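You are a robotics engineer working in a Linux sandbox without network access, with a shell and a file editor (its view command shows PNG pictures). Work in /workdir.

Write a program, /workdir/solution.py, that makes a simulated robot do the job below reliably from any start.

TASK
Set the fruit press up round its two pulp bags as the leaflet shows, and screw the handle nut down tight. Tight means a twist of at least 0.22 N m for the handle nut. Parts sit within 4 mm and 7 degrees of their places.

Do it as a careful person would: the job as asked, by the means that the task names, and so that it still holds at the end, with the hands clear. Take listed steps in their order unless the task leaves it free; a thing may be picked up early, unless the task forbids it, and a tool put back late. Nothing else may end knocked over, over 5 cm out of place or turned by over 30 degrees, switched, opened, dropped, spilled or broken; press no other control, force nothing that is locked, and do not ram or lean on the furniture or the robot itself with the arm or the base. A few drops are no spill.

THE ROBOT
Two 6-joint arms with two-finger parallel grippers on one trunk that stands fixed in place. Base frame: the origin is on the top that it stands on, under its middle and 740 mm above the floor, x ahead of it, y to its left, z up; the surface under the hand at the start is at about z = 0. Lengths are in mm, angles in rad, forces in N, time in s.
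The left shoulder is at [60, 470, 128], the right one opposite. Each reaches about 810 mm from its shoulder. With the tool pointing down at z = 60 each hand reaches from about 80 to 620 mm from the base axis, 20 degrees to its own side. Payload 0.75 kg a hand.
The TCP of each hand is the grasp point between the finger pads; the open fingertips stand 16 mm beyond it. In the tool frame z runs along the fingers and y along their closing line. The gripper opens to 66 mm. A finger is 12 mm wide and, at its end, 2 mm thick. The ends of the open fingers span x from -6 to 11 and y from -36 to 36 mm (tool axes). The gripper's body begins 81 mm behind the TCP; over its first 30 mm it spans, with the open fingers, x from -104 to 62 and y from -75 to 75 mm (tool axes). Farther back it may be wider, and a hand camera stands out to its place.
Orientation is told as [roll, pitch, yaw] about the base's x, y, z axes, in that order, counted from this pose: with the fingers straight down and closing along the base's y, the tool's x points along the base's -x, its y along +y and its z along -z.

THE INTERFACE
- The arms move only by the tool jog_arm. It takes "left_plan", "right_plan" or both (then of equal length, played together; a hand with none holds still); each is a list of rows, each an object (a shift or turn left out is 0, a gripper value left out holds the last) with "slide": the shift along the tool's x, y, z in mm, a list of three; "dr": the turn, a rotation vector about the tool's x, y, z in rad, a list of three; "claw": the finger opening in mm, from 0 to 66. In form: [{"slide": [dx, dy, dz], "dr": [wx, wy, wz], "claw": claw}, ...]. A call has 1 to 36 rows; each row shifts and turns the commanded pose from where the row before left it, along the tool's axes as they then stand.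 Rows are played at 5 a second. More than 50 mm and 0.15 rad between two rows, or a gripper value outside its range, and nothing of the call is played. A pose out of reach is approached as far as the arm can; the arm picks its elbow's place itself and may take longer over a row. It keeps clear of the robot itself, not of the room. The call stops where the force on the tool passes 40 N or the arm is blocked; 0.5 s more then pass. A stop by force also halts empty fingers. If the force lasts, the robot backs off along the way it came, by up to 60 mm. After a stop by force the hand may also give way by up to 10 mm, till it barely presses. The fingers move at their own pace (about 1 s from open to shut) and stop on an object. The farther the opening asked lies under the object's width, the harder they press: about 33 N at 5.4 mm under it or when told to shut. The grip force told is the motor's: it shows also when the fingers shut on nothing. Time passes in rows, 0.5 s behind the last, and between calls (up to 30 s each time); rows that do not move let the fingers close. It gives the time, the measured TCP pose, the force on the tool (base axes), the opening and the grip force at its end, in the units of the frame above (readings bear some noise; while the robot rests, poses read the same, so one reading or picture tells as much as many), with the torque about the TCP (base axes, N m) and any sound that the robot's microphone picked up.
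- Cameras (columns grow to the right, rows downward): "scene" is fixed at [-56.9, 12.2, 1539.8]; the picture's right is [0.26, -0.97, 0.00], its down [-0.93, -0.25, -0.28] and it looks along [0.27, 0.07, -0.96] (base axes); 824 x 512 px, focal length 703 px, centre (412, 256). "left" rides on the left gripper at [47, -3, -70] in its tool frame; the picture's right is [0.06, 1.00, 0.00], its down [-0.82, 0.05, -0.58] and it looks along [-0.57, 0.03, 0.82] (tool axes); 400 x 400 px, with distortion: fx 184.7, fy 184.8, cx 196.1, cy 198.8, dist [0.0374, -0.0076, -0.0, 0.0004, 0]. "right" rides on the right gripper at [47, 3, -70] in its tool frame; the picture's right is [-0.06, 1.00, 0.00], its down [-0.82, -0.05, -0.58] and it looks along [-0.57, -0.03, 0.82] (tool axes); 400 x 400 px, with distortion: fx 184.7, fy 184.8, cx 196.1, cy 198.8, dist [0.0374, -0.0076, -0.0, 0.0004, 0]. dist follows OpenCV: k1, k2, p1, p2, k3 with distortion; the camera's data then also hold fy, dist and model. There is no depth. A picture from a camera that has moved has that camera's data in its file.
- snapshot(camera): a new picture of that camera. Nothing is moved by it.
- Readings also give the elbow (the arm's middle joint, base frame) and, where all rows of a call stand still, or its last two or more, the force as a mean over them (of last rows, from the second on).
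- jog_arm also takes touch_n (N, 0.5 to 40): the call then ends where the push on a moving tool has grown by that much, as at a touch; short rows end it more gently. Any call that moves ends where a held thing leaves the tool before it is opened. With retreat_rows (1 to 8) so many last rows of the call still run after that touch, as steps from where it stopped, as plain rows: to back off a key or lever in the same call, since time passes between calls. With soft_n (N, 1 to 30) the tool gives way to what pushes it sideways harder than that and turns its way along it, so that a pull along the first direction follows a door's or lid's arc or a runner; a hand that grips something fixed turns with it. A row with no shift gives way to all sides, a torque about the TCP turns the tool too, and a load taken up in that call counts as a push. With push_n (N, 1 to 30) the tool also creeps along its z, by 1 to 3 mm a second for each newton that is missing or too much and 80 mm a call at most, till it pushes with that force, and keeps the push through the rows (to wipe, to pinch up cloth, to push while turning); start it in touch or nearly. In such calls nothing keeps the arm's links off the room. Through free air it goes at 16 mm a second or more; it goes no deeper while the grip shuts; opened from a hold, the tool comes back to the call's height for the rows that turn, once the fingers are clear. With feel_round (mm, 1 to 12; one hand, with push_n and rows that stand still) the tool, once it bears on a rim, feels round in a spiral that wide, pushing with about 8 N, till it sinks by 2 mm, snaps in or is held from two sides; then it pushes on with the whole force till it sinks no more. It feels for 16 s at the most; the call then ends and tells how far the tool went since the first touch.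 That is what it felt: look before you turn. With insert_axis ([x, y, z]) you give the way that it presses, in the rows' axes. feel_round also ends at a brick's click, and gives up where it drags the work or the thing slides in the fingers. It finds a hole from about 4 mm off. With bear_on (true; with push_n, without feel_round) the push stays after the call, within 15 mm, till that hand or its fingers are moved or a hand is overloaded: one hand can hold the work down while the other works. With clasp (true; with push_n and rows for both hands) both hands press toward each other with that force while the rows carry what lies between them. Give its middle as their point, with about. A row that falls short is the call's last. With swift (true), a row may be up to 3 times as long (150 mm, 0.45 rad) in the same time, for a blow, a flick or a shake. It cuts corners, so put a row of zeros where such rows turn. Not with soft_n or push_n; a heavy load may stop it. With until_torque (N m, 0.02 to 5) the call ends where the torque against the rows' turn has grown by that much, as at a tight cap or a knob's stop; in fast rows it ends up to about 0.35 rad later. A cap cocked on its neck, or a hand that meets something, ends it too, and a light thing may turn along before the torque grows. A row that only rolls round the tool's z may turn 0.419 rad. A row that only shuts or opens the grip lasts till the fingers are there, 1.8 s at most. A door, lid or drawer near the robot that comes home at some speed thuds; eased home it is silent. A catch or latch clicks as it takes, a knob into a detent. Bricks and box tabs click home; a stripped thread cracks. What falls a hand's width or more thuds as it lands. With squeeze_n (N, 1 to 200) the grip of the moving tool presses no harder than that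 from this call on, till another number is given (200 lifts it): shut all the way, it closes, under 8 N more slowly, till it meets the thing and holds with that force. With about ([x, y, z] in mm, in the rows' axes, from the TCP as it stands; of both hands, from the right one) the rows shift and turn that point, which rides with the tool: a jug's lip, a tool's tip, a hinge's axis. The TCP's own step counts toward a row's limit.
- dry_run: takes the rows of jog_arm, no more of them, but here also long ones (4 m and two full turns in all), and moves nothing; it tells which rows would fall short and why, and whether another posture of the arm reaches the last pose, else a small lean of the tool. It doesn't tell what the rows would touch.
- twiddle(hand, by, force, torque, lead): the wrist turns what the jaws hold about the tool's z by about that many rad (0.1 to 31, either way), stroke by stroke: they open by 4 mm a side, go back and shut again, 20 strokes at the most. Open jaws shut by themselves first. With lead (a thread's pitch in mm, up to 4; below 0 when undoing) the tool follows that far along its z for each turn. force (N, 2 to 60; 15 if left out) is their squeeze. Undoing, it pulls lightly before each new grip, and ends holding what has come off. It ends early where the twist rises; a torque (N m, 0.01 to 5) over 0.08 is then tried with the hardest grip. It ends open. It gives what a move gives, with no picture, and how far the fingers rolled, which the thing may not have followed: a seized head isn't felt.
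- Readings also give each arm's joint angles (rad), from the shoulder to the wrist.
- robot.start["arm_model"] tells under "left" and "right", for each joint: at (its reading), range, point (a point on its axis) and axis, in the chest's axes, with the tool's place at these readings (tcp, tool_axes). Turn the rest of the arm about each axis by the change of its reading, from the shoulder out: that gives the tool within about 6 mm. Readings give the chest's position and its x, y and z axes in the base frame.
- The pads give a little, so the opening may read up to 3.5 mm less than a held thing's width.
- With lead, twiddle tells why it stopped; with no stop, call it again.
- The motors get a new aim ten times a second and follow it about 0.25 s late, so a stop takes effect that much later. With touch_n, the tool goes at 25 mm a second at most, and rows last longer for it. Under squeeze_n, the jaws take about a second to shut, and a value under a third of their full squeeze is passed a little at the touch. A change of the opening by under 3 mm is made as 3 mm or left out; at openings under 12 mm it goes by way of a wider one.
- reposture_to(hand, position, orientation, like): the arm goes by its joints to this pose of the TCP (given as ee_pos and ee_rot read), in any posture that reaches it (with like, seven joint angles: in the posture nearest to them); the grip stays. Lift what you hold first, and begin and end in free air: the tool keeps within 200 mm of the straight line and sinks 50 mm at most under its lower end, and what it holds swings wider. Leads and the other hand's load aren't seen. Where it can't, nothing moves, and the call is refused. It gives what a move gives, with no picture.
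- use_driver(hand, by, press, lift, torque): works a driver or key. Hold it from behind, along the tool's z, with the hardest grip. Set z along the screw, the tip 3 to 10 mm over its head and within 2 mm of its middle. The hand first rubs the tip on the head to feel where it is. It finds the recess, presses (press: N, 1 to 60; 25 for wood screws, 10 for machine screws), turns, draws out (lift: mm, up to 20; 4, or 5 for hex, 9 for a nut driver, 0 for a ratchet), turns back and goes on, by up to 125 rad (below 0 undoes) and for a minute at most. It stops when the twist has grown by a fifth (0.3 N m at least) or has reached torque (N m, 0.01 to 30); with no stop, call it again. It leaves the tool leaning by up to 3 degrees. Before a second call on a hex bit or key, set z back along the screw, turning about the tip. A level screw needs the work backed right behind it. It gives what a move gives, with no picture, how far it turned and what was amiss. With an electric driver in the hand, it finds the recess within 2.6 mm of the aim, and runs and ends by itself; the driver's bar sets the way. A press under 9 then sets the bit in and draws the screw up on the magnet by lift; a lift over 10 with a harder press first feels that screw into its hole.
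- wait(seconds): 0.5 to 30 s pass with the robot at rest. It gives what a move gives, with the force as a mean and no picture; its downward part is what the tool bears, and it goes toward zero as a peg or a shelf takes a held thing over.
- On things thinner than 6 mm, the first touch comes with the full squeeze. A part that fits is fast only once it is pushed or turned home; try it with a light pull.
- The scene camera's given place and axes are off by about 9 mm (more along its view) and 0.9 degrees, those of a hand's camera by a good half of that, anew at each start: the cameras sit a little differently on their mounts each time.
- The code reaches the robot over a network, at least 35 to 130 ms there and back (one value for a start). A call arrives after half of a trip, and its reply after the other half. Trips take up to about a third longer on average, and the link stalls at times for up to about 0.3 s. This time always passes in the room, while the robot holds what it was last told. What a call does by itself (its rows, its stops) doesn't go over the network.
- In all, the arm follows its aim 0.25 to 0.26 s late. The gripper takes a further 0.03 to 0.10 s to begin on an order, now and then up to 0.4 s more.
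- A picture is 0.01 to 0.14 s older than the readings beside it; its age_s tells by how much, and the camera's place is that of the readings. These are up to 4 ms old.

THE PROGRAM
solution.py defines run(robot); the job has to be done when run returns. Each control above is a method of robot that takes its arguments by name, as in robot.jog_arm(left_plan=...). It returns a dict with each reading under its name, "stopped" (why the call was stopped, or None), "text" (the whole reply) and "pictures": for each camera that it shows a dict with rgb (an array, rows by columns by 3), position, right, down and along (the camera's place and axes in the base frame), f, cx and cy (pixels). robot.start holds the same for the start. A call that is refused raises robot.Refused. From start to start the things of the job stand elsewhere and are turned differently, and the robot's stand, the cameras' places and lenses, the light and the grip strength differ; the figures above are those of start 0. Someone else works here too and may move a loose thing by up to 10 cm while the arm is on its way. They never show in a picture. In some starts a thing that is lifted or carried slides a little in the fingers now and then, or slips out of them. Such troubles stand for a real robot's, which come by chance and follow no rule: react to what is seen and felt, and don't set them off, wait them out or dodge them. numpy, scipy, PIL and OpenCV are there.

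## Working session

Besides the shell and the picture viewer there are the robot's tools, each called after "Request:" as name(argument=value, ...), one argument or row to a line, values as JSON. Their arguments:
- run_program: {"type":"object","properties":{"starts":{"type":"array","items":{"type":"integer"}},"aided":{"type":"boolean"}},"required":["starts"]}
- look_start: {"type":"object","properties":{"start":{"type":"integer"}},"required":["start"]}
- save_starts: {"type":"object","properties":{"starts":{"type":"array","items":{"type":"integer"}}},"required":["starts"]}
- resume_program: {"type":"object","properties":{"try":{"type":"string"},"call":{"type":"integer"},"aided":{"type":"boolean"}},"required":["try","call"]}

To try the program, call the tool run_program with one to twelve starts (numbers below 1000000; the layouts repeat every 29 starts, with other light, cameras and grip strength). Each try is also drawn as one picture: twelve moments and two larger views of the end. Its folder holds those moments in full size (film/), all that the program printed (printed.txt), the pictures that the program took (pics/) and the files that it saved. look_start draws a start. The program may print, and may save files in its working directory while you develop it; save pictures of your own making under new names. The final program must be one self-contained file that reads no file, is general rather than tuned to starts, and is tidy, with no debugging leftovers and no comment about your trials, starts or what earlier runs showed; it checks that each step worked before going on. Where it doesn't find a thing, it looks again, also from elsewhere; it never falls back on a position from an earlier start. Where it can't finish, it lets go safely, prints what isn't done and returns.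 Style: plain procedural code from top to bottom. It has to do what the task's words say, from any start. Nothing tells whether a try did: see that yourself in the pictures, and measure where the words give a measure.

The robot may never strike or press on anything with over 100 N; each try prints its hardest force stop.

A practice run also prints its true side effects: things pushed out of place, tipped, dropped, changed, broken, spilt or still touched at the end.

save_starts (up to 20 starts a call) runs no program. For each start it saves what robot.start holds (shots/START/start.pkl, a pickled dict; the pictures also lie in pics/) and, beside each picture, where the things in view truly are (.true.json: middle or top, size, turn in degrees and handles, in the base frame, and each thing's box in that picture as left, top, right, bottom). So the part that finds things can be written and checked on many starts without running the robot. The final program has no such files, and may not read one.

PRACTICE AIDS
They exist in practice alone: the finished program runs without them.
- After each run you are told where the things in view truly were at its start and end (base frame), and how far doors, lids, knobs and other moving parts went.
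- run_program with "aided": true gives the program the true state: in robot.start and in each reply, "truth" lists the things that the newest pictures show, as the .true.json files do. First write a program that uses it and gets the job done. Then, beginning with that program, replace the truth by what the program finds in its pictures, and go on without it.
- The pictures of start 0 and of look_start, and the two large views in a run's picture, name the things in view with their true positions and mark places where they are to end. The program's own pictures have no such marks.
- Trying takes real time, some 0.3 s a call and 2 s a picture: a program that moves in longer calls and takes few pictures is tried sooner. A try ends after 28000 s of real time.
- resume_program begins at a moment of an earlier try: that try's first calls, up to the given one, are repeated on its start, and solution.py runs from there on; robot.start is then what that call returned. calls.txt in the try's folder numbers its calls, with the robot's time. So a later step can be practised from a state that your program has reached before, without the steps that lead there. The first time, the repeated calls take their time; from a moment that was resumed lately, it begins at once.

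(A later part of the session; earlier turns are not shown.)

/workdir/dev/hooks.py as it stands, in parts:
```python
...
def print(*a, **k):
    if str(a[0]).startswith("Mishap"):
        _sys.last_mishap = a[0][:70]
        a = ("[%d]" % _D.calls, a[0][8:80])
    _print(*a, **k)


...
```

```bash
cd /workdir; for s in 8 10 11 12 2; do echo "--- $s"; grep -E "MOVE|fingers|RECOVER|SEEK|DROP|STOP" runs/019_start$s/trace.txt | grep -v "fingers [a-z]* [1-9]" | cut -c1-150 | head -n 22; done
```

```text
--- 8
[58 164] fingers right 0 -> 41.0
[61 173] ######## DROP bag press
[61 173] RECOVER [349.38  50.93 204.1 ] Mishap: dropped.
[76 208] SEEK bag 7 views 1 spots: bag 0.75 at [301.  -0.  29.] up [-0.72 -0.7   0.  ] cpu 46
[92 253] SEEK bag 7 views 1 spots: bag 0.49 at [301.   0.  30.] up [-0.71 -0.7   0.03] cpu 50
[92 253] ==== MOVE 1 bag left table AWKWARD slant 24 tilt 51/30 w 41 from [301.   0.  30.] to [230.   0.   0.] lift [-17. -17.  29.] cpu 53
[97 269] fingers left 0 -> 45.6
[99 272] RECOVER [227.66  39.55  73.94] Mishap: the grip on a bag missed.
[137 364] SEEK bag 7 views 1 spots: bag 0.54 at [302.  -3.  29.] up [-0.73 -0.68  0.01] cpu 59
[137 364] ==== MOVE 2 bag left table AWKWARD slant 12 tilt 56/36 w 39 from [302.  -3.  29.] to [230.   0.   0.] lift [-17. -17.  29.] cpu 61
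[142 381] fingers left 0 -> 38.8
[145 384] ==== MOVE 3 bag left table held tilt 56/40 w 41 from [284. -27.  59.] to [230.   0.   0.] lift [ 0.  0. 38.] cpu 62
[170 435] fingers left 0 -> 35.3
[173 444] ######## DROP nut side
[173 444] RECOVER [116.81 126.15  98.36] Mishap: dropped.
[189 481] SEEK nut 7 views 1 spots: nut 0.72 at [198. 218.  17.] up [-0.    0.01 -1.  ] cpu 70
[206 534] SEEK nut 7 views 1 spots: nut 0.56 at [198. 217.  17.] up [-0.    0.01 -1.  ] cpu 74
[206 534] ==== MOVE 5 nut left hand AWKWARD slant 0 tilt 12/92 w 35 from [198. 217.  17.] to [166. 120. 144.] lift [ 0.  0. 38.] cpu 75
[211 550] fingers left 0 -> 35.3
[213 552] ==== MOVE 6 nut left hand held tilt 12/93 w 37 from [199. 218.  53.] to [166. 120. 144.] lift [ 0.  0. 38.] cpu 76
[223 571] fingers right 0 -> 35.3
[225 574] ==== MOVE 7 nut right table held tilt 59/20 w 37 from [183. 115. 146.] to [130. 125.   0.] lift [ 0.  0. 38.] cpu 77
--- 10
[59 171] fingers right 0 -> 41.3
[63 183] ######## DROP bag flip
[63 183] RECOVER [203.87  88.81 167.95] Mishap: dropped.
[79 225] SEEK bag 7 views 1 spots: bag 0.75 at [166. 138.  20.] up [-0.99 -0.1   0.01] cpu 46
[95 279] SEEK bag 7 views 1 spots: bag 0.56 at [166. 138.  20.] up [-0.99 -0.11  0.  ] cpu 49
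[95 279] ==== MOVE 1 bag left table AWKWARD slant 49 tilt 44/24 w 41 from [166. 138.  20.] to [130. 150.   0.] lift [ 0.  0. 38.] cpu 51
[100 295] fingers left 0 -> 33.4
[102 298] RECOVER [218.73 203.4   79.09] Mishap: the grip on a bag missed.
[135 395] SEEK bag 7 views 1 spots: bag 0.63 at [165. 136.  20.] up [-0.99  0.1   0.  ] cpu 55
[135 395] ==== MOVE 2 bag left table AWKWARD slant 42 tilt 43/60 w 41 from [165. 136.  20.] to [130. 200.   0.] lift [ 0.  0. 38.] cpu 57
[140 410] fingers left 0 -> 41.8
[142 413] ==== MOVE 3 bag left table held tilt 42/32 w 44 from [161. 148.  51.] to [130. 150.   0.] lift [ 0.  0. 38.] cpu 58
[172 460] fingers right 0 -> 35.5
[175 467] ######## DROP nut side
[175 467] RECOVER [ 218.29 -218.31   82.91] Mishap: dropped.
[192 518] SEEK nut 7 views 1 spots: nut 0.69 at [ 261. -218.   17.] up [-0.  0.  1.] cpu 63
[209 570] SEEK nut 7 views 1 spots: nut 0.55 at [ 261. -218.   17.] up [-0.  0.  1.] cpu 65
[215 586] fingers left 0 -> 7.7
[218 596] ######## DROP stave side
[218 596] RECOVER [276.38 163.07 123.09] Mishap: dropped.
[235 648] SEEK stave 7 views 1 spots: stave 0.71 at [279. 145.   7.] up [1.   0.02 0.  ] cpu 71
[251 706] SEEK stave 7 views 1 spots: stave 0.64 at [279. 145.   7.] up [ 1.    0.01 -0.01] cpu 73
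--- 11
[59 169] fingers right 0 -> 41.1
[62 176] ######## DROP bag side
[62 176] RECOVER [ 169.91 -236.9    94.83] Mishap: dropped.
[80 230] SEEK bag 7 views 1 spots: bag 0.77 at [ 172. -229.   21.] up [1.   0.   0.01] cpu 43
[98 287] SEEK bag 7 views 1 spots: bag 0.55 at [ 171. -227.   22.] up [1.   0.04 0.01] cpu 47
[98 287] ==== MOVE 1 bag right table AWKWARD slant 49 tilt 40/24 w 41 from [ 171. -227.   22.] to [130. 125.   0.] lift [ 0.  0. 38.] cpu 49
[105 309] fingers right 0 -> 31.8
[107 313] RECOVER [ 230.83 -280.31   83.96] Mishap: the grip on a bag missed.
[142 418] SEEK bag 7 views 1 spots: bag 0.57 at [ 167. -224.   22.] up [ 1.   -0.04  0.  ] cpu 55
[142 418] ==== MOVE 2 bag right table AWKWARD slant 49 tilt 41/10 w 41 from [ 167. -224.   22.] to [130. 100.   0.] lift [ 0.  0. 38.] cpu 56
[148 435] fingers right 0 -> 11.5
[150 438] RECOVER [  77.46 -191.04   84.11] Mishap: the grip on a bag missed.
[183 527] SEEK bag 7 views 1 spots: bag 0.57 at [ 166. -222.   23.] up [1.   0.04 0.02] cpu 61
[183 527] ==== MOVE 3 bag right table AWKWARD slant 49 tilt 39/36 w 41 from [ 166. -222.   23.] to [130. 125.   0.] lift [ 0.  0. 38.] cpu 63
[188 543] fingers right 0 -> 24.4
[190 547] RECOVER [ 218.72 -282.95   86.55] Mishap: the grip on a bag missed.
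[225 650] SEEK bag 7 views 1 spots: bag 0.46 at [ 114. -185.   23.] up [1.   0.04 0.  ] cpu 69
[225 650] ==== MOVE 4 bag right table AWKWARD slant 49 tilt 41/0 w 41 from [ 114. -185.   23.] to [ 130. -200.    0.] lift [ 0.  0. 38.] cpu 70
[232 673] fingers right 0 -> 14.1
[234 676] RECOVER [  28.9  -143.65   84.22] Mishap: the grip on a bag missed.
[268 775] SEEK bag 7 views 1 spots: bag 0.52 at [ 113. -183.   20.] up [1. 0. 0.] cpu 75
[268 775] ==== MOVE 5 bag right table AWKWARD slant 49 tilt 41/12 w 41 from [ 113. -183.   20.] to [130. 100.   0.] lift [ 0.  0. 38.] cpu 76
--- 12
[58 167] fingers right 0 -> 41.2
[61 177] ######## DROP bag side
[61 177] RECOVER [ 158.38 -157.36   92.87] Mishap: dropped.
[77 229] SEEK bag 7 views 1 spots: bag 0.60 at [ 113. -169.   20.] up [-1.  -0.1  0. ] cpu 45
[93 280] SEEK bag 7 views 1 spots: bag 0.49 at [ 112. -168.   20.] up [-1.   -0.09  0.01] cpu 49
[93 280] ==== MOVE 1 bag right table AWKWARD slant 49 tilt 40/10 w 41 from [ 112. -168.   20.] to [ 155. -100.    0.] lift [ 0.  0. 38.] cpu 50
[98 298] fingers right 0 -> 17.7
[100 301] RECOVER [ 184.74 -233.22   84.36] Mishap: the grip on a bag missed.
[132 395] SEEK bag 7 views 1 spots: bag 0.46 at [ 114. -171.   20.] up [-1.   -0.1   0.01] cpu 56
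[132 395] ==== MOVE 2 bag right table AWKWARD slant 49 tilt 39/24 w 41 from [ 114. -171.   20.] to [ 155. -100.    0.] lift [ 0.  0. 38.] cpu 57
[137 409] fingers right 0 -> 37.7
[138 411] RECOVER [  75.11 -152.01   59.1 ] Mishap: a bag slipped out of the right hand.
[156 464] SEEK bag 7 views 1 spots: bag 0.64 at [ 120. -175.   21.] up [-0.99  0.1   0.01] cpu 61
[173 514] SEEK bag 7 views 1 spots: bag 0.49 at [ 120. -175.   20.] up [-0.99 -0.1   0.01] cpu 65
[173 514] ==== MOVE 3 bag right table AWKWARD slant 49 tilt 41/0 w 41 from [ 120. -175.   20.] to [ 155. -100.    0.] lift [ 0.  0. 38.] cpu 66
[178 533] fingers right 0 -> 16.4
[180 537] RECOVER [ 198.74 -227.54   82.74] Mishap: the grip on a bag missed.
[213 642] SEEK bag 7 views 1 spots: bag 0.48 at [ 120. -175.   20.] up [-1.  -0.1  0. ] cpu 71
[213 642] ==== MOVE 4 bag right table AWKWARD slant 42 tilt 44/48 w 41 from [ 120. -175.   20.] to [ 155. -100.    0.] lift [ 0.  0. 38.] cpu 73
[218 657] fingers right 0 -> 44.7
[220 660] RECOVER [  42.86 -170.48   78.94] Mishap: the grip on a bag missed.
[252 752] SEEK bag 7 views 1 spots: bag 0.49 at [ 121. -173.   21.] up [-0.99 -0.1   0.01] cpu 78
--- 2
[60 164] fingers right 0 -> 41.2
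[65 181] ######## DROP bag flip
[65 181] RECOVER [ 221.53 -110.57  136.49] Mishap: dropped.
[81 223] SEEK bag 7 views 1 spots: bag 0.73 at [278. -67.  20.] up [-0.99 -0.11  0.  ] cpu 45
[81 223] SEEK board 7 views 1 spots: board 0.71 at [ 328. -167.   20.] up [ 0. -0.  1.] cpu 48
[97 278] SEEK bag 7 views 1 spots: bag 0.57 at [278. -67.  20.] up [-0.99  0.1   0.  ] cpu 52
[113 328] SEEK board 7 views 1 spots: board 0.65 at [ 328. -166.   20.] up [ 0. -0.  1.] cpu 55
[113 328] ==== MOVE 1 bag left table AWKWARD slant 49 tilt 39/20 w 41 from [278. -67.  20.] to [155.   0.   0.] lift [-24.   0.  29.] cpu 56
[119 343] fingers left 0 -> 17.5
[121 346] RECOVER [207.5   -8.43  85.04] Mishap: the grip on a bag missed.
[155 454] SEEK bag 7 views 1 spots: bag 0.63 at [277. -67.  21.] up [-1.    0.09  0.02] cpu 62
[155 454] ==== MOVE 2 bag right table AWKWARD slant 42 tilt 45/24 w 41 from [277. -67.  21.] to [155.   0.   0.] lift [-24.   0.  29.] cpu 63
[161 473] RECOVER [239.   -30.72  50.54] Mishap: the right arm was stopped in row 1 (right hand): the held thin
[197 580] SEEK bag 7 views 1 spots: bag 0.63 at [284. -72.  21.] up [-1.    0.09  0.01] cpu 69
[197 580] ==== MOVE 3 bag right table AWKWARD slant 49 tilt 40/12 w 41 from [284. -72.  21.] to [155.   0.   0.] lift [-24.   0.  29.] cpu 71
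[204 604] RECOVER [244.62 -39.66  52.32] Mishap: the right arm was stopped in row 1 (right hand): the held thin
[240 700] SEEK bag 7 views 1 spots: bag 0.58 at [289. -76.  20.] up [-0.99  0.11  0.  ] cpu 77
[240 700] ==== MOVE 4 bag right table AWKWARD slant 42 tilt 43/60 w 41 from [289. -76.  20.] to [155.   0.   0.] lift [-24.   0.  29.] cpu 79
[247 719] fingers right 0 -> 45.8
[249 722] RECOVER [214.64 -70.08  76.25] Mishap: the grip on a bag missed.
[283 823] SEEK bag 7 views 1 spots: bag 0.56 at [289. -76.  20.] up [-0.99  0.11  0.01] cpu 86
[283 823] ==== MOVE 5 bag left table AWKWARD slant 42 tilt 44/36 w 39 from [289. -76.  20.] to [155.   0.   0.] lift [-24.   0.  29.] cpu 87
```

```bash
cd /workdir && sed -n '/DROP stave/,$p' runs/019_start8/trace.txt | grep -vE "route|glide|settle|travel" | cut -c1-190 | head -n 60; ls runs/019_start8 | head -40 | tr '\n' ' '
```

```text
[254 635] ######## DROP stave side
[254 635] RECOVER [179.66 180.63  74.08] Mishap: dropped.
[255 636] fingers left 66.0 -> 65.7
[273 685] SEEK stave 7 views 1 spots: stave 0.74 at [224. 166.  21.] up [ 0.97 -0.    0.25] cpu 83
[290 742] SEEK stave 7 views 1 spots: stave 0.64 at [224. 166.  21.] up [0.97 0.01 0.24] cpu 86
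[290 742] CLOSELY True False
[290 742] ==== MOVE 9 stave left table AWKWARD slant 0 tilt 40/36 w 42 from [224. 166.  21.] to [380. 300.   0.] lift [ 0.  0. 38.] cpu 87
[292 750] locate (0.1 1.6 1.0 | 0.1 0.1 0.2) merit 0.88
[295 754] fingers left 0 -> 41.0
[297 756] seek_load (5.4 0.0 4.9 | -0.1 8.4 -0.8)
[297 756] fit (-1.3 0.4 0.2 | 0.3 -0.2 -0.1) sup 0.62 n 214 views 0.55/630(-0.1 -1.7 -0.3 | 0.0 -0.0 0.2)
[297 756] ==== MOVE 10 stave left table held tilt 40/28 w 43 from [222. 168.  47.] to [380. 300.   0.] lift [ 0.  0. 38.] cpu 87
[302 770] fit (4.2 -11.0 -4.0 | -5.1 -1.2 -0.0) sup 0.33 n 255 views 0.21/421(-2.2 0.6 0.5 | -0.0 -0.1 0.0) 0.14/632(0.5 -2.1 1.4 | -0.1 0.1 0.5)
[307 775] fit (-1.0 -8.8 -2.9 | -4.5 0.4 -1.6) sup 0.35 n 222 views 0.19/393(-0.9 0.7 -0.3 | -0.0 -0.1 0.0) 0.11/612(0.9 -0.8 0.1 | -0.2 0.1 0.0)
[311 777] fit (-2.3 -2.2 0.0 | -1.4 0.8 -0.1) sup 0.38 n 222 views 0.20/402(-0.4 0.0 0.1 | -0.0 -0.0 0.0) 0.12/615(0.9 -0.5 0.1 | -0.0 0.1 -0.0)
[315 782] lower True (0.2 0.3 -1.1 | 0.1 -0.0 0.1)
[316 783] fingers left 54.0 -> 54.0
[320 796] locate (0.4 0.1 -0.1 | 0.1 0.1 -0.3) merit 0.80
[324 800] fingers right 0 -> 8.7
[327 809] fingers right 66 -> 66.1
[327 809] ######## DROP board press
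[327 809] RECOVER [433.29  13.35 185.66] Mishap: dropped.
[328 810] fingers left 66.0 -> 65.7
[343 850] RECHECK plate 0.35 at [ 293. -151.   11.] up [ 0. -0.  1.] doubted
[343 850] SEEK board 7 views 1 spots: board 0.52 at [476.  53.  83.] up [-0.04 -0.25  0.97] cpu 95
[359 904] SEEK plate 7 views 1 spots: plate 0.57 at [ 293. -152.   11.] up [0. 0. 1.] cpu 98
[359 904] CLOSELY True False
[375 951] SEEK board 7 views 1 spots: board 0.37 at [476.  52.  82.] up [-0.03 -0.24  0.97] cpu 102
[375 951] CLOSELY True False
[375 951] ==== MOVE 12 board right table AWKWARD slant 0 tilt 33/40 w 10 from [476.  52.  82.] to [ 455. -400.    0.] lift [ 0.  0. 38.] cpu 102
[377 959] locate (-1.4 -0.9 1.3 | -0.0 0.2 0.4) merit 0.83
[381 964] fingers right 0 -> 8.7
[383 966] seek_load (0.0 1.1 -1.0 | 0.5 -1.0 0.0)
[383 966] fit (0.8 -0.3 -0.2 | 0.2 -0.1 -0.0) sup 0.95 n 89 views 0.23/566(0.6 -0.5 0.2 | 0.0 0.0 0.1)
[383 966] ==== MOVE 13 board right table held tilt 33/41 w 11 from [476.  51. 121.] to [ 455. -400.    0.] lift [ 0.  0. 38.] cpu 103
[385 972] fit (-0.7 0.4 0.1 | 0.2 -0.2 0.0) sup 0.94 n 85 views 0.94/85(0.0 0.0 0.0 | 0.0 0.0 -0.0)
[387 974] fit (0.2 0.1 -0.3 | 0.1 -0.1 0.2) sup 0.94 n 92 views 0.94/92(-0.0 0.0 -0.0 | -0.0 0.0 0.0)
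[391 978] lower True (-0.5 -1.7 1.0 | 0.0 -0.5 -0.4)
[392 979] fingers right 21.7 -> 21.7
calls.txt film film.png log.pkl pics printed.txt solution.py state_01_floor_c92.pkl state_02_floor_c137.pkl state_03_floor_c145.pkl state_04_floor_c163.pkl state_05_floor_c206.pkl state_06_floor_c213.pkl state_07_floor_c225.pkl state_08_floor_c244.pkl state_09_floor_c290.pkl state_10_floor_c297.pkl state_11_floor_c317.pkl state_12_floor_c375.pkl state_13_floor_c383.pkl state_14_floor_c393.pkl state_close_c118.pkl state_close_c189.pkl state_close_c273.pkl state_close_c343.pkl state_close_c359.pkl state_close_c76.pkl state_rec_c173.pkl state_rec_c254.pkl state_rec_c327.pkl state_rec_c61.pkl state_rec_c99.pkl trace.txt 
```

View /workdir/runs/019_start8/film.png

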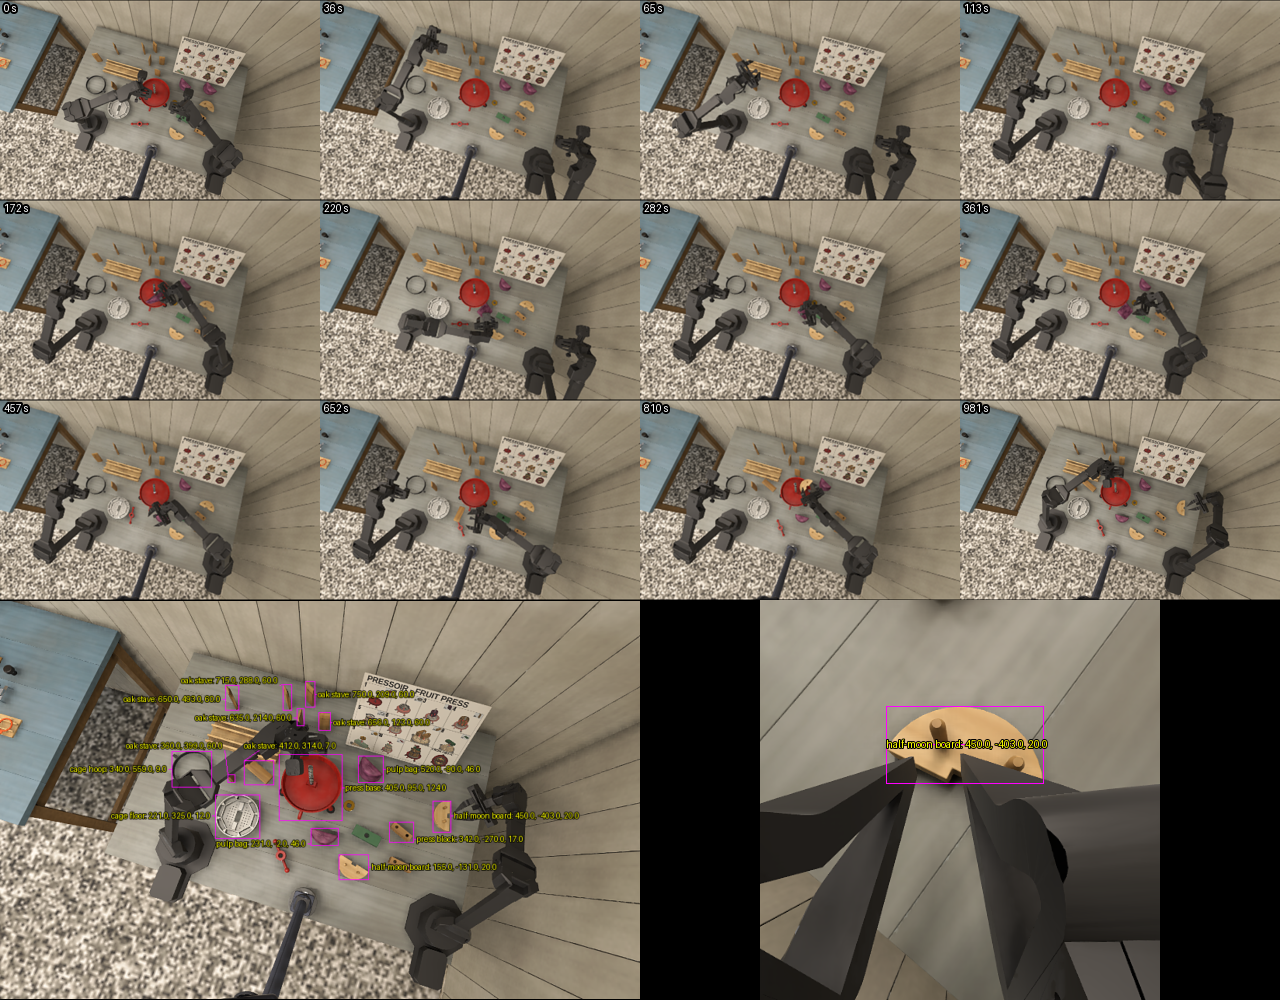

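```bash
cd /workdir && grep -vE "route|glide|settle|fingers [a-z]* [1-9]" runs/019_start22/trace.txt | cut -c1-170 | sed -n '3,75p'
```

```text
[54 161] travel True right err 2.6
[55 161] locate (-0.5 0.2 -0.4 | -0.1 0.1 -0.6) merit 0.80
[58 165] fingers right 0 -> 41.1
[61 183] travel True right err 2.6
[62 184] ######## DROP bag side
[62 184] RECOVER [224.94 -51.14 119.58] Mishap: dropped.
[63 192] travel True right err 1.4
[64 197] travel True left err 2.5
[65 197] travel True right err 2.4
[66 200] travel True left err 1.6
[67 200] travel True right err 2.8
[68 203] travel True left err 1.7
[70 208] travel True left err 1.8
[71 212] travel True right err 6.3
[72 212] travel True left err 2.2
[73 215] travel True right err 2.8
[74 215] travel True left err 2.6
[75 219] travel True right err 2.8
[76 219] travel True left err 2.6
[77 224] travel True right err 2.8
[78 224] RECHECK board 0.63 at [ 311. -112.   20.] up [0. 0. 1.] gone
[78 224] SEEK bag 7 views 1 spots: bag 0.67 at [261. -77.  20.] up [-1.  -0.1  0. ] cpu 47
[78 224] SEEK stave 7 views 1 spots: stave 0.20 at [ 335. -146.   12.] up [-0.98 -0.18  0.  ] cpu 53
[78 224] SEEK board 7 views 1 spots: None cpu 56
[79 240] travel True right err 1.0
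[80 245] travel True left err 5.3
[81 245] travel True right err 1.4
[82 249] travel True left err 2.4
[83 249] travel True right err 1.9
[84 255] travel True left err 2.6
[86 261] travel True left err 1.0
[87 266] travel True right err 2.1
[88 266] travel True left err 1.7
[89 269] travel True right err 1.6
[90 269] travel True left err 2.1
[91 277] travel True right err 1.5
[92 277] travel True left err 2.5
[93 283] travel True right err 4.0
[94 283] SEEK bag 7 views 1 spots: bag 0.51 at [260. -77.  21.] up [-0.99  0.11  0.01] cpu 60
[94 283] CLOSELY True False
[95 291] travel True right err 4.5
[96 296] travel True left err 3.2
[97 296] travel True right err 5.6
[98 302] travel True left err 2.1
[99 302] travel True right err 6.3
[100 309] travel True left err 3.2
[102 314] travel True left err 4.4
[103 318] travel True right err 5.2
[104 318] travel True left err 4.5
[105 323] travel True right err 1.8
[106 323] travel True left err 4.9
[107 326] travel True right err 3.8
[108 326] travel True left err 5.3
[109 331] travel True right err 4.2
[110 331] SEEK stave 7 views 1 spots: stave 0.22 at [ 341. -146.   11.] up [ 0.97  0.24 -0.  ] cpu 64
[110 331] CLOSELY False False
[110 331] SEEK stave 7 views 1 spots: stave 0.28 at [532. 465.  68.] up [-0. -0.  1.] cpu 69
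[110 331] SEEK board 7 views 1 spots: None cpu 72
[111 350] travel True right err 2.5
[112 356] travel True left err 6.9
[113 356] travel True right err 3.5
[114 362] travel True left err 3.7
[115 362] travel True right err 3.8
[117 370] travel True left err 3.3
[118 370] travel True right err 4.1
[119 376] travel True left err 1.3
[120 376] travel True right err 4.3
[121 383] travel True left err 2.5
[122 383] travel True right err 4.5
[123 391] travel True left err 2.9
[124 391] travel True right err 4.6
[126 400] travel True left err 0.9
[127 400] SEEK stave 7 views 1 spots: stave 0.42 at [533. 470.  68.] up [-0. -0.  1.] cpu 76
```

```bash
cd /workdir && grep -vE "route|glide|settle|travel|fingers [a-z]* [1-9]" runs/019_start5/trace.txt | cut -c1-170 | head -n 40; python - <<'E'
import re,glob,numpy as np
v=[]
for f in glob.glob('/workdir/runs/017_*/trace.txt'):
    for l in open(f):
        if ' views ' in l:
            v+=[(float(a),int(b)) for a,b in re.findall(r'(\d\.\d\d)/(\d+)\(',l)]
v=np.array(v);v=v[v[:,1]>300];print(len(v),np.percentile(v[:,0],[0,.5,1,2,5,25,50]))
E
```

```text
[3 9] SURVEY missing ['base', 'rack', 'leaflet', 'floor', 'bag', 'hoop', 'plate', 'washer', 'nut', 'stave', 'board', 'block']
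[55 165] locate (-0.7 0.2 -1.0 | -0.0 -0.0 -0.1) merit 0.80
[58 170] fingers right 0 -> 41.3
[59 172] RECOVER [ 572.17 -256.27  129.17] Mishap: dropped.
[75 223] SEEK bag 7 views 1 spots: bag 0.67 at [ 571. -253.   46.] up [0. 0. 1.] cpu 45
[91 274] SEEK bag 7 views 1 spots: bag 0.57 at [ 572. -253.   46.] up [0. 0. 1.] cpu 47
[91 274] CLOSELY True False
[93 280] RECOVER [ 507.72 -149.09  100.32] Mishap: dropped.
[110 330] RECHECK nut 0.52 at [ 516. -144.   17.] up [0. 0. 1.] gone
[110 330] SEEK nut 7 views 1 spots: nut 0.62 at [ 426. -116.   17.] up [0. 0. 1.] cpu 51
[128 392] SEEK nut 7 views 1 spots: nut 0.44 at [ 427. -116.   17.] up [-0. -0.  1.] cpu 55
[128 392] CLOSELY True False
[131 402] locate (1.0 -1.0 0.3 | 0.0 -0.1 -0.9) merit 0.85
[135 407] fingers left 0 -> 11.9
[138 417] ######## DROP stave press
[138 417] RECOVER [353.07  52.89 226.49] Mishap: dropped.
[154 465] SEEK stave 7 views 1 spots: stave 0.45 at [348. 138.  81.] up [0.01 0.98 0.18] cpu 63
[171 522] SEEK stave 7 views 1 spots: stave 0.36 at [349. 139.  81.] up [0.01 0.98 0.18] cpu 67
[171 522] CLOSELY True False
[171 522] ==== MOVE 3 stave left table AWKWARD slant 0 tilt 40/40 w 9 from [349. 139.  81.] to [180. 250.   0.] lift [ 0.  0. 38.] cpu 67
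[173 531] locate (-0.5 0.3 -0.3 | 0.0 0.1 -0.1) merit 0.78
[179 538] fingers left 0 -> 7.8
[181 540] seek_load (-0.8 0.0 -1.1 | 0.0 -0.6 -0.9)
[181 540] fit (1.8 -1.3 -0.0 | 0.1 -0.1 0.0) sup 0.82 n 72 views 0.69/773(-1.6 -1.6 0.1 | -0.0 -0.0 0.1)
[181 540] ==== MOVE 4 stave left table held tilt 40/41 w 10 from [346. 138. 118.] to [180. 250.   0.] lift [ 0.  0. 38.] cpu 68
[186 556] fit (-3.5 1.1 -1.1 | -0.0 0.3 0.1) sup 0.93 n 243 views 0.78/214(0.8 -0.4 1.2 | -0.1 0.3 -0.0) 0.92/170(0.2 -0.9 1.0 | 0.1 -0.0 -0.0)
[190 559] fit (-0.4 0.8 -0.0 | 0.4 0.1 0.1) sup 0.91 n 260 views 0.65/170(0.9 -0.4 1.1 | -0.1 0.4 -0.0) 0.89/188(0.1 -1.0 0.9 | 0.1 0.0 0.0)
[198 566] lower True (2.1 -2.5 0.9 | -0.7 -0.2 0.7)
[203 578] locate (1.1 -1.2 0.9 | -0.0 0.1 0.1) merit 0.85
[207 584] fingers right 0 -> 8.6
[212 606] ######## DROP board side
[212 606] RECOVER [192.38 -41.26 123.28] Mishap: dropped.
[229 658] RECHECK plate 0.33 at [126.  73.  11.] up [ 0. -0.  1.] doubted
[229 658] SEEK board 7 views 1 spots: board 0.67 at [140. -21.  20.] up [-0.  0.  1.] cpu 73
[244 704] SEEK plate 7 views 1 spots: plate 0.63 at [127.  73.  11.] up [-0. -0.  1.] cpu 75
[244 704] CLOSELY True False
[261 754] SEEK board 7 views 1 spots: board 0.67 at [140. -21.  20.] up [-0.  0.  1.] cpu 78
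[261 754] CLOSELY True False
1371 [0.1    0.1585 0.264  0.384  0.45   0.57   0.63  ]
```

```bash
cd /workdir && grep -vE "route|glide|settle|travel|fingers [a-z]* [1-9]" runs/019_start22/trace.txt | cut -c1-170 | sed -n '18,62p'; grep -E "^\[(29[3-9]|30[0-9]|310|43[5-9]|44[0-5]) " runs/019_start22/trace.txt | cut -c1-150
```

```text
[127 400] SURVEY missing ['board']
[175 548] RECHECK bag 0.51 at [260. -77.  21.] up [-0.99  0.11  0.01] doubted
[175 548] SEEK board 20 views 15 spots: board 0.65 at [ 336. -138.   20.] up [-0.  0.  1.] cpu 92
[191 611] SEEK bag 7 views 1 spots: bag 0.57 at [260. -77.  21.] up [-0.99  0.11  0.02] cpu 95
[191 611] CLOSELY True False
[207 665] SEEK board 7 views 1 spots: board 0.44 at [ 336. -136.   20.] up [ 0. -0.  1.] cpu 99
[207 665] CLOSELY True False
[207 665] ==== MOVE 1 bag right table AWKWARD slant 49 tilt 40/24 w 41 from [260. -77.  21.] to [ 480. -400.    0.] lift [ 0.  0. 38.] cpu 101
[210 679] locate (1.5 -0.6 1.1 | 0.5 0.5 -0.2) merit 0.69
[213 684] fingers right 0 -> 30.8
[215 688] RECOVER [ 192.78 -113.44   84.45] Mishap: the grip on a bag missed.
[231 736] RECHECK bag 0.69 at [262. -76.  19.] up [-0.99  0.11  0.01] doubted
[247 782] SEEK bag 7 views 1 spots: bag 0.49 at [267. -73.  21.] up [-0.99  0.11  0.02] cpu 107
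[247 782] CLOSELY True False
[247 782] ==== MOVE 2 bag right table AWKWARD slant 42 tilt 47/24 w 41 from [267. -73.  21.] to [ 480. -400.    0.] lift [ 0.  0. 38.] cpu 109
[250 797] locate (0.1 -2.1 0.2 | -1.2 0.6 0.1) merit 0.79
[253 806] fingers right 0 -> 11.4
[255 809] RECOVER [ 192.68 -110.99   77.05] Mishap: the grip on a bag missed.
[272 856] RECHECK bag 0.79 at [268. -74.  20.] up [-0.99  0.11  0.01] doubted
[288 903] SEEK bag 7 views 1 spots: bag 0.46 at [281. -65.  20.] up [-0.99 -0.1   0.  ] cpu 115
[288 903] CLOSELY True False
[288 903] ==== MOVE 3 bag right table AWKWARD slant 42 tilt 43/60 w 41 from [281. -65.  20.] to [ 480. -400.    0.] lift [ 0.  0. 38.] cpu 116
[291 922] locate (-0.0 1.4 0.8 | -0.5 0.1 -0.4) merit 0.77
[294 927] fingers right 0 -> 43.3
[296 929] seek_load (3.8 0.2 18.3 | -1.3 2.8 1.5)
[296 929] fit (-2.3 -5.1 -2.9 | -5.9 1.3 0.5) sup 0.19 n 136 views 0.19/136(0.0 0.0 0.0 | -0.0 0.0 -0.0)
[296 929] ==== MOVE 4 bag right table held tilt 42/69 w 45 from [283. -59.  49.] to [ 480. -400.    0.] lift [ 0.  0. 38.] cpu 117
[299 940] RECOVER [442.1  -60.86 279.72] Mishap: the left arm met something on its way.
[301 942] seek_load (2.7 0.3 2.9 | -3.5 -28.6 4.6)
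[301 942] fit (-0.4 -0.6 0.1 | -0.4 0.4 -0.1) sup 0.54 n 140 views 0.54/140(-0.0 0.0 0.0 | -0.0 -0.0 0.0)
[301 942] ==== MOVE 4 bag right table held tilt 43/41 w 45 from [283. -77.  81.] to [ 480. -400.    0.] lift [ 0.  0. 38.] cpu 118
[303 948] RECOVER [431.69 -75.11 382.56] Mishap: the left arm met something on its way.
[304 948] seek_load (-2.0 -0.9 1.2 | -2.3 -0.3 -2.6)
[304 948] fit (0.2 0.8 -0.1 | 0.5 -0.3 0.5) sup 0.66 n 138 views 0.66/138(0.0 0.0 0.0 | -0.0 0.0 -0.0)
[304 948] ==== MOVE 4 bag right table held tilt 42/41 w 45 from [283. -78.  82.] to [ 480. -400.    0.] lift [ 0.  0. 38.] cpu 118
[306 954] RECOVER [406.94 -68.23 414.26] Mishap: the left arm met something on its way.
[307 954] seek_load (8.9 1.6 4.6 | 0.7 -13.6 -6.3)
[307 954] fit (-1.5 -0.0 1.8 | 2.2 -0.9 3.0) sup 0.77 n 123 views 0.77/123(0.0 0.0 0.0 | 0.0 -0.0 -0.0)
[307 954] ==== MOVE 4 bag right table held tilt 42/25 w 45 from [286. -79.  83.] to [ 480. -400.    0.] lift [ 0.  0. 38.] cpu 119
[310 961] RECOVER [ 349.14 -164.21  398.09] Mishap: the left arm met something on its way.
[311 961] seek_load (-0.1 0.0 -0.4 | -0.1 -0.4 -0.2)
[311 961] fit (-0.0 0.1 0.1 | 0.2 -0.1 0.2) sup 0.78 n 121 views 0.78/121(0.0 -0.0 -0.0 | 0.0 0.0 -0.0)
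[311 961] ==== MOVE 4 bag right table held tilt 42/25 w 45 from [285. -79.  84.] to [ 480. -400.    0.] lift [ 0.  0. 38.] cpu 120
[315 981] fit (3.5 13.7 2.9 | 6.6 -1.5 1.3) sup 0.77 n 126 views 0.77/126(0.0 0.0 0.0 | -0.0 -0.0 0.0)
[318 985] fit (0.0 -0.6 -0.7 | -0.2 -0.0 -0.2) sup 0.65 n 127 views 0.65/127(0.0 0.0 0.0 | 0.0 0.0 -0.0)
[293 925]    glide 32 err [ 0.8 -0.8  0.6] F [-0.2  0.9 -0.1] Tz -0.09
[293 925] settle 0 calls 1.2
[294 927] fingers right 0 -> 43.3
[295 929]    glide 38 err [-0.5 -0.7 -5. ] F [-0.3  1.6 -4.7] Tz 0.07
[295 929] settle 0 calls 2.0
[296 929] seek_load (3.8 0.2 18.3 | -1.3 2.8 1.5)
[296 929] fit (-2.3 -5.1 -2.9 | -5.9 1.3 0.5) sup 0.19 n 136 views 0.19/136(0.0 0.0 0.0 | -0.0 0.0 -0.0)
[296 929] ==== MOVE 4 bag right table held tilt 42/69 w 45 from [283. -59.  49.] to [ 480. -400.    0.] lift [ 0.  0. 38.] cpu 117
[296 929]    route 62 pts mingap -35
[299 940] RECOVER [442.1  -60.86 279.72] Mishap: the left arm met something on its way.
[300 942]    glide 38 err [ 0.5 -1.7 -3.6] F [ 0.2  0.7 -4.5] Tz 0.04
[301 942] seek_load (2.7 0.3 2.9 | -3.5 -28.6 4.6)
[301 942] fit (-0.4 -0.6 0.1 | -0.4 0.4 -0.1) sup 0.54 n 140 views 0.54/140(-0.0 0.0 0.0 | -0.0 -0.0 0.0)
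[301 942] ==== MOVE 4 bag right table held tilt 43/41 w 45 from [283. -77.  81.] to [ 480. -400.    0.] lift [ 0.  0. 38.] cpu 118
[301 942]    route 13 pts mingap -40
[303 948] RECOVER [431.69 -75.11 382.56] Mishap: the left arm met something on its way.
[304 948] seek_load (-2.0 -0.9 1.2 | -2.3 -0.3 -2.6)
[304 948] fit (0.2 0.8 -0.1 | 0.5 -0.3 0.5) sup 0.66 n 138 views 0.66/138(0.0 0.0 0.0 | -0.0 0.0 -0.0)
[304 948] ==== MOVE 4 bag right table held tilt 42/41 w 45 from [283. -78.  82.] to [ 480. -400.    0.] lift [ 0.  0. 38.] cpu 118
[304 948]    route 21 pts mingap -38
[306 954] RECOVER [406.94 -68.23 414.26] Mishap: the left arm met something on its way.
[307 954] seek_load (8.9 1.6 4.6 | 0.7 -13.6 -6.3)
[307 954] fit (-1.5 -0.0 1.8 | 2.2 -0.9 3.0) sup 0.77 n 123 views 0.77/123(0.0 0.0 0.0 | 0.0 -0.0 -0.0)
[307 954] ==== MOVE 4 bag right table held tilt 42/25 w 45 from [286. -79.  83.] to [ 480. -400.    0.] lift [ 0.  0. 38.] cpu 119
[307 954]    route 19 pts mingap -38
[310 961] RECOVER [ 349.14 -164.21  398.09] Mishap: the left arm met something on its way.
[435 1321] fingers left 0 -> 41.1
[436 1322]    glide 38 err [ 0.6  1.1 -4.1] F [-0.7 -0.7 -1.9] Tz 0.07
[436 1322] settle 0 calls 2.2
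[437 1322] seek_load (-0.2 0.5 0.1 | -0.5 -0.5 -0.1)
[437 1322] fit (-0.1 -0.1 0.1 | -0.0 0.0 -0.0) sup 0.82 n 153 views 0.82/153(0.0 0.0 -0.0 | 0.0 0.0 0.0)
[437 1322] ==== MOVE 8 stave left table held tilt 41/49 w 43 from [ 193. -106.   42.] to [155. 275.   0.] lift [ 0.  0. 38.] cpu 141
[437 1322]    route 63 pts mingap -40
[440 1333] RECOVER [139.93  76.12 368.41] Mishap: the right arm met something on its way.
[441 1333] seek_load (-0.0 0.0 -0.1 | -0.1 -0.0 -0.0)
[441 1333] fit (0.0 0.0 0.0 | 0.0 -0.0 -0.0) sup 0.71 n 154 views 0.71/154(0.0 0.0 0.0 | -0.0 0.0 -0.0)
[441 1333] ==== MOVE 8 stave left table held tilt 41/49 w 43 from [ 194. -107.   47.] to [155. 275.   0.] lift [ 0.  0. 38.] cpu 142
[441 1333]    route 22 pts mingap -38
[444 1344] RECOVER [214.22  73.62 525.11] Mishap: the right arm met something on its way.
[445 1344] seek_load (-0.1 0.1 0.1 | -0.0 -0.1 -0.0)
[445 1344] fit (-0.0 0.0 0.0 | 0.0 0.0 0.0) sup 0.84 n 154 views 0.84/154(0.0 0.0 -0.0 | 0.0 0.0 0.0)
[445 1344] ==== MOVE 8 stave left table held tilt 41/49 w 43 from [ 194. -108.   50.] to [155. 275.   0.] lift [ 0.  0. 38.] cpu 143
[445 1344]    route None
[445 1344] travel False right err 417.3
[445 1344]    route 46 pts mingap 16
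```

```bash
cd /workdir && grep -nE " views .*0\.[012][0-9]/[3-9][0-9][0-9]\(| views .*0\.[012][0-9]/[0-9]{4}\(" runs/017_*/trace.txt | cut -c1-215 | head -n 24
```

```text
runs/017_start1/trace.txt:662:[536 928] fit (0.7 0.6 -0.4 | -0.5 -0.3 0.5) sup 0.61 n 250 views 0.59/1007(1.0 0.7 -0.1 | 0.0 -0.2 -0.2) 0.28/1154(-1.2 -0.4 1.4 | -0.3 0.3 0.2)
runs/017_start1/trace.txt:667:[540 931] fit (0.2 -0.2 -0.7 | 1.2 -0.1 0.1) sup 0.54 n 267 views 0.53/1160(0.4 0.2 0.5 | -0.3 -0.3 -0.2) 0.25/1185(-1.2 -0.4 1.5 | -0.2 0.2 0.1)
runs/017_start1/trace.txt:678:[550 941] CHECK (0.4 3.9 -0.8 | 4.4 0.2 -0.6) sup 0.64 n 282 views 0.54/1471(1.1 -0.4 0.3 | -0.1 0.1 -0.0) 0.27/1125(-0.9 -0.4 1.6 | -0.3 0.2 -0.0)
runs/017_start16/trace.txt:600:[497 939] fit (0.2 -0.2 0.1 | 0.5 -0.0 -0.2) sup 0.26 n 388 views 0.25/1215(0.3 1.5 0.2 | -0.2 0.1 -0.4) 0.51/1181(1.0 -0.3 -0.3 | -0.0 -0.2 0.1)
runs/017_start16/trace.txt:602:[499 939] fit (-1.6 -2.9 -0.4 | -0.8 0.4 -0.1) sup 0.27 n 386 views 0.24/1203(0.3 1.0 0.5 | -0.1 0.1 -0.3) 0.51/1193(1.0 -0.6 -0.2 | -0.1 -0.2 0.1)
runs/017_start16/trace.txt:605:[502 941] fit (-0.0 -0.5 -0.1 | 0.3 0.8 0.3) sup 0.26 n 384 views 0.25/1181(0.9 0.9 0.3 | -0.0 0.1 -0.3) 0.53/1182(0.7 -0.8 0.0 | -0.1 -0.1 -0.0)
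runs/017_start16/trace.txt:607:[504 941] fit (-0.2 -0.3 1.4 | 0.3 0.8 0.8) sup 0.26 n 385 views 0.25/1160(0.5 1.0 0.4 | -0.1 0.1 -0.3) 0.52/1180(0.7 -0.6 -0.1 | -0.1 -0.1 -0.0)
runs/017_start16/trace.txt:644:[532 978] fit (0.4 0.6 0.6 | 0.3 -0.1 0.0) sup 0.32 n 370 views 0.25/939(0.3 1.0 1.2 | -0.4 0.0 0.2) 0.50/1204(-0.0 -1.1 0.3 | -0.1 -0.0 -0.2)
runs/017_start16/trace.txt:1190:[959 1834] CHECK (-0.4 -0.4 1.5 | 0.8 0.6 -3.0) sup 0.05 n 273 views 0.11/1013(0.8 0.6 -1.6 | 0.0 0.2 0.7)
runs/017_start16/trace.txt:1202:[966 1845] CHECK (0.2 0.3 0.5 | -0.2 -0.4 -1.4) sup 0.09 n 252 views 0.10/973(0.5 1.4 -1.3 | -0.0 0.1 0.4)
runs/017_start16/trace.txt:1210:[972 1862] CHECK (0.0 -0.5 4.7 | 0.9 0.2 -7.6) sup 0.21 n 263 views 0.15/1027(1.0 1.9 -1.1 | 0.0 0.3 0.6)
runs/017_start16/trace.txt:1222:[979 1876] CHECK (-0.4 -0.5 -0.8 | 1.4 -0.9 0.3) sup 0.21 n 262 views 0.11/968(-0.4 -0.4 -0.2 | 0.0 0.2 0.0)
runs/017_start16/trace.txt:1235:[987 1894] CHECK (-0.3 -0.3 -1.1 | -0.2 -0.3 0.5) sup 0.22 n 268 views 0.11/1017(-0.2 -0.8 -0.3 | 0.0 0.1 -0.0)
runs/017_start16/trace.txt:1247:[994 1909] CHECK (0.1 -0.5 -0.1 | -0.1 0.1 0.6) sup 0.23 n 266 views 0.12/977(-0.5 -0.9 -0.7 | -0.1 0.1 0.2)
runs/017_start16/trace.txt:1254:[1000 1925] CHECK (-0.2 0.9 0.3 | -1.0 -1.5 -4.1) sup 0.31 n 227 views 0.16/1098(0.1 1.1 -3.6 | 0.1 0.4 0.7)
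runs/017_start16/trace.txt:1266:[1007 1938] CHECK (0.1 1.1 0.2 | -0.4 -0.2 -1.1) sup 0.29 n 231 views 0.15/1087(0.5 1.3 -3.0 | 0.1 0.3 0.6)
runs/017_start20/trace.txt:648:[531 944] fit (-2.0 -1.2 -1.1 | -0.2 4.5 -0.1) sup 0.57 n 272 views 0.67/1019(0.6 0.6 -0.3 | 0.1 -0.2 0.1) 0.28/890(-1.4 1.2 0.4 | 0.1 -0.1 0.2)
runs/017_start20/trace.txt:653:[535 947] fit (0.8 0.2 -0.7 | 0.6 -1.0 0.3) sup 0.60 n 286 views 0.63/1130(0.5 0.7 -0.4 | 0.2 -0.1 0.1) 0.29/854(-1.2 1.5 0.4 | 0.2 -0.2 0.1)
```

```bash
cd /workdir && cat > tmp/boat.py <<'E'
import numpy as np
R,D,C=51.5,11.2,28.0;M=.32;I=M*(25.5**2+11**2);G=50.27
def sim(t,yp,dz0,seg,mup,mut,F,T=None,trace=False):
    """seg: list of (duration, dy, dz, opening). 2D, y forward. units mm, N, s"""
    n=len(t);d=np.stack([np.sin(t),-np.cos(t)]);nn=np.stack([np.cos(t),np.sin(t)])
    c=np.stack([np.zeros(n),np.full(n,R-C-.3)]);v=np.zeros((2,n));ph=np.zeros(n);om=np.zeros(n)
    w=np.full(n,66.);h0=np.stack([yp,R-D+dz0])-nn*33;h0[1]+=np.clip(-(h0[1]-33*nn[1]),0,None);h=h0.copy();hv=np.zeros((2,n));cmd=h0.copy();wv=np.zeros(n)
    S=np.zeros((8,n));dt=1e-3;K=8.;wc=w.copy();out=[]
    for dur,dy,dz,op in seg:
      N=int(dur/dt);step=np.stack([dy+0*t,dz+0*t])/N
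      for k in range(N):
        cmd=cmd+step
        up=np.stack([np.sin(ph),np.cos(ph)]);fw=np.stack([np.cos(ph),-np.sin(ph)]);O=c+C*up
        f=np.zeros((2,n));f[1]=-M*9.81;tq=np.zeros(n);fh=np.zeros((2,n));fo=np.zeros(n)
        def contact(i,p,nrm,pen,vo,mu,side):
            nonlocal f,tq,fh,fo
            r=p-c;vr=v+om*np.stack([r[1],-r[0]])-vo;tg=np.stack([nrm[1],-nrm[0]])
            fn=np.where(pen>0,np.clip(K*pen-.04*(vr*nrm).sum(0),0,None),0);vt=(vr*tg).sum(0)
            S[i]=np.clip(S[i]-K*vt*dt,-mu*fn,mu*fn);ft=np.clip(S[i]-.02*vt,-mu*fn,mu*fn);ff=fn*nrm+ft*tg
            f+=ff;tq+=r[1]*ff[0]-r[0]*ff[1]
            if side: fh-=ff;fo-=side*(ff*nn).sum(0)
        Zv=np.stack([0*t,0*t+1])
        contact(0,O-R*Zv,Zv,np.where(abs(ph)<1.35,R-O[1],-1),0,mut,0)
        g=O-D*up+G*fw;contact(1,g,Zv,-g[1],0,mut,0)
        for j,side in enumerate((1,-1)):
            tip=h+side*w/2*nn;vo=hv+side*wv/2*nn;q=tip-O;r=np.hypot(*q);a=R-r;b=-(q*up).sum(0)-D
            nrm=np.where(a<b,-q/r,-up);pen=np.minimum(a,b)
            contact(2+j,tip,nrm,np.where(pen<8,pen,-1),vo,mup,side)
            g=O-D*up-G*fw;tp=O+side*R*nn;on=(side*(nn*up).sum(0)<-D/R)
            p=np.where(on,tp,g);pen=side*((p-tip)*nn).sum(0)
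            contact(4+j,p,-side*nn,np.where((((p-tip)*d).sum(0)<0)&(pen<8),pen,-1),vo,mup,side)
        low=h[1]-w/2*nn[1];fh[1]+=np.clip(-K*low,0,None)
        v+=f/M*1e3*dt;om+=(tq-.5*om)/I*1e3*dt;c+=v*dt;ph+=om*dt
        hv+=(fh+.7*(cmd-h)-.12*hv)/2*1e3*dt;h+=hv*dt
        drive=np.clip(6*(op-w),-F,F);wv+=(drive+fo/2-F/70*wv)/1*1e3*dt;w=np.clip(w+wv*dt,0,66);wv=np.where((w<=0)|(w>=66)&(wv>0),0,wv)
      out.append((w.copy(),((h+w/2*nn-O)*fw).sum(0),np.degrees(ph),90-np.degrees(t+ph),c[1].copy()))
    return out
if __name__=='__main__':
    np.set_printoptions(precision=0,suppress=True,linewidth=200)
    rng=np.random.default_rng(0);n=24
    for mp in (.5,.7,1.):
      for mt in (.4,.8):
        o=sim(np.radians(rng.uniform(39,47,n)),rng.uniform(8,22,n),rng.uniform(0,3,n),[(1.6,0,0,0),(1,0,40,0),(.5,0,0,0)],np.full(n,mp),np.full(n,mt),15)
        print(mp,mt,'closed',np.sort(o[0][0]),'held',(o[2][0]>20).sum())
E
time python tmp/boat.py
```

```text
0.5 0.4 closed [36. 36. 36. 37. 37. 37. 37. 37. 37. 37. 37. 38. 38. 38. 38. 38. 38. 38. 38. 39. 39. 39. 39. 39.] held 24
0.5 0.8 closed [35. 35. 35. 35. 35. 36. 36. 36. 37. 37. 37. 37. 38. 38. 38. 38. 38. 38. 39. 39. 39. 39. 39. 39.] held 24
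0.7 0.4 closed [37. 37. 38. 38. 38. 38. 38. 39. 39. 39. 39. 39. 40. 40. 40. 40. 40. 40. 40. 40. 40. 40. 40. 41.] held 24
0.7 0.8 closed [37. 37. 37. 38. 38. 38. 39. 39. 39. 39. 40. 40. 40. 40. 40. 40. 40. 40. 40. 40. 40. 40. 40. 41.] held 24
1.0 0.4 closed [40. 40. 40. 40. 40. 40. 40. 40. 41. 41. 41. 41. 41. 41. 42. 42. 42. 42. 42. 42. 42. 42. 42. 43.] held 24
1.0 0.8 closed [39. 40. 40. 40. 40. 40. 41. 41. 41. 41. 41. 41. 42. 42. 42. 42. 42. 42. 42. 43. 43. 43. 43. 43.] held 24
real	0m7.374s
user	0m7.325s
sys	0m0.023s
```

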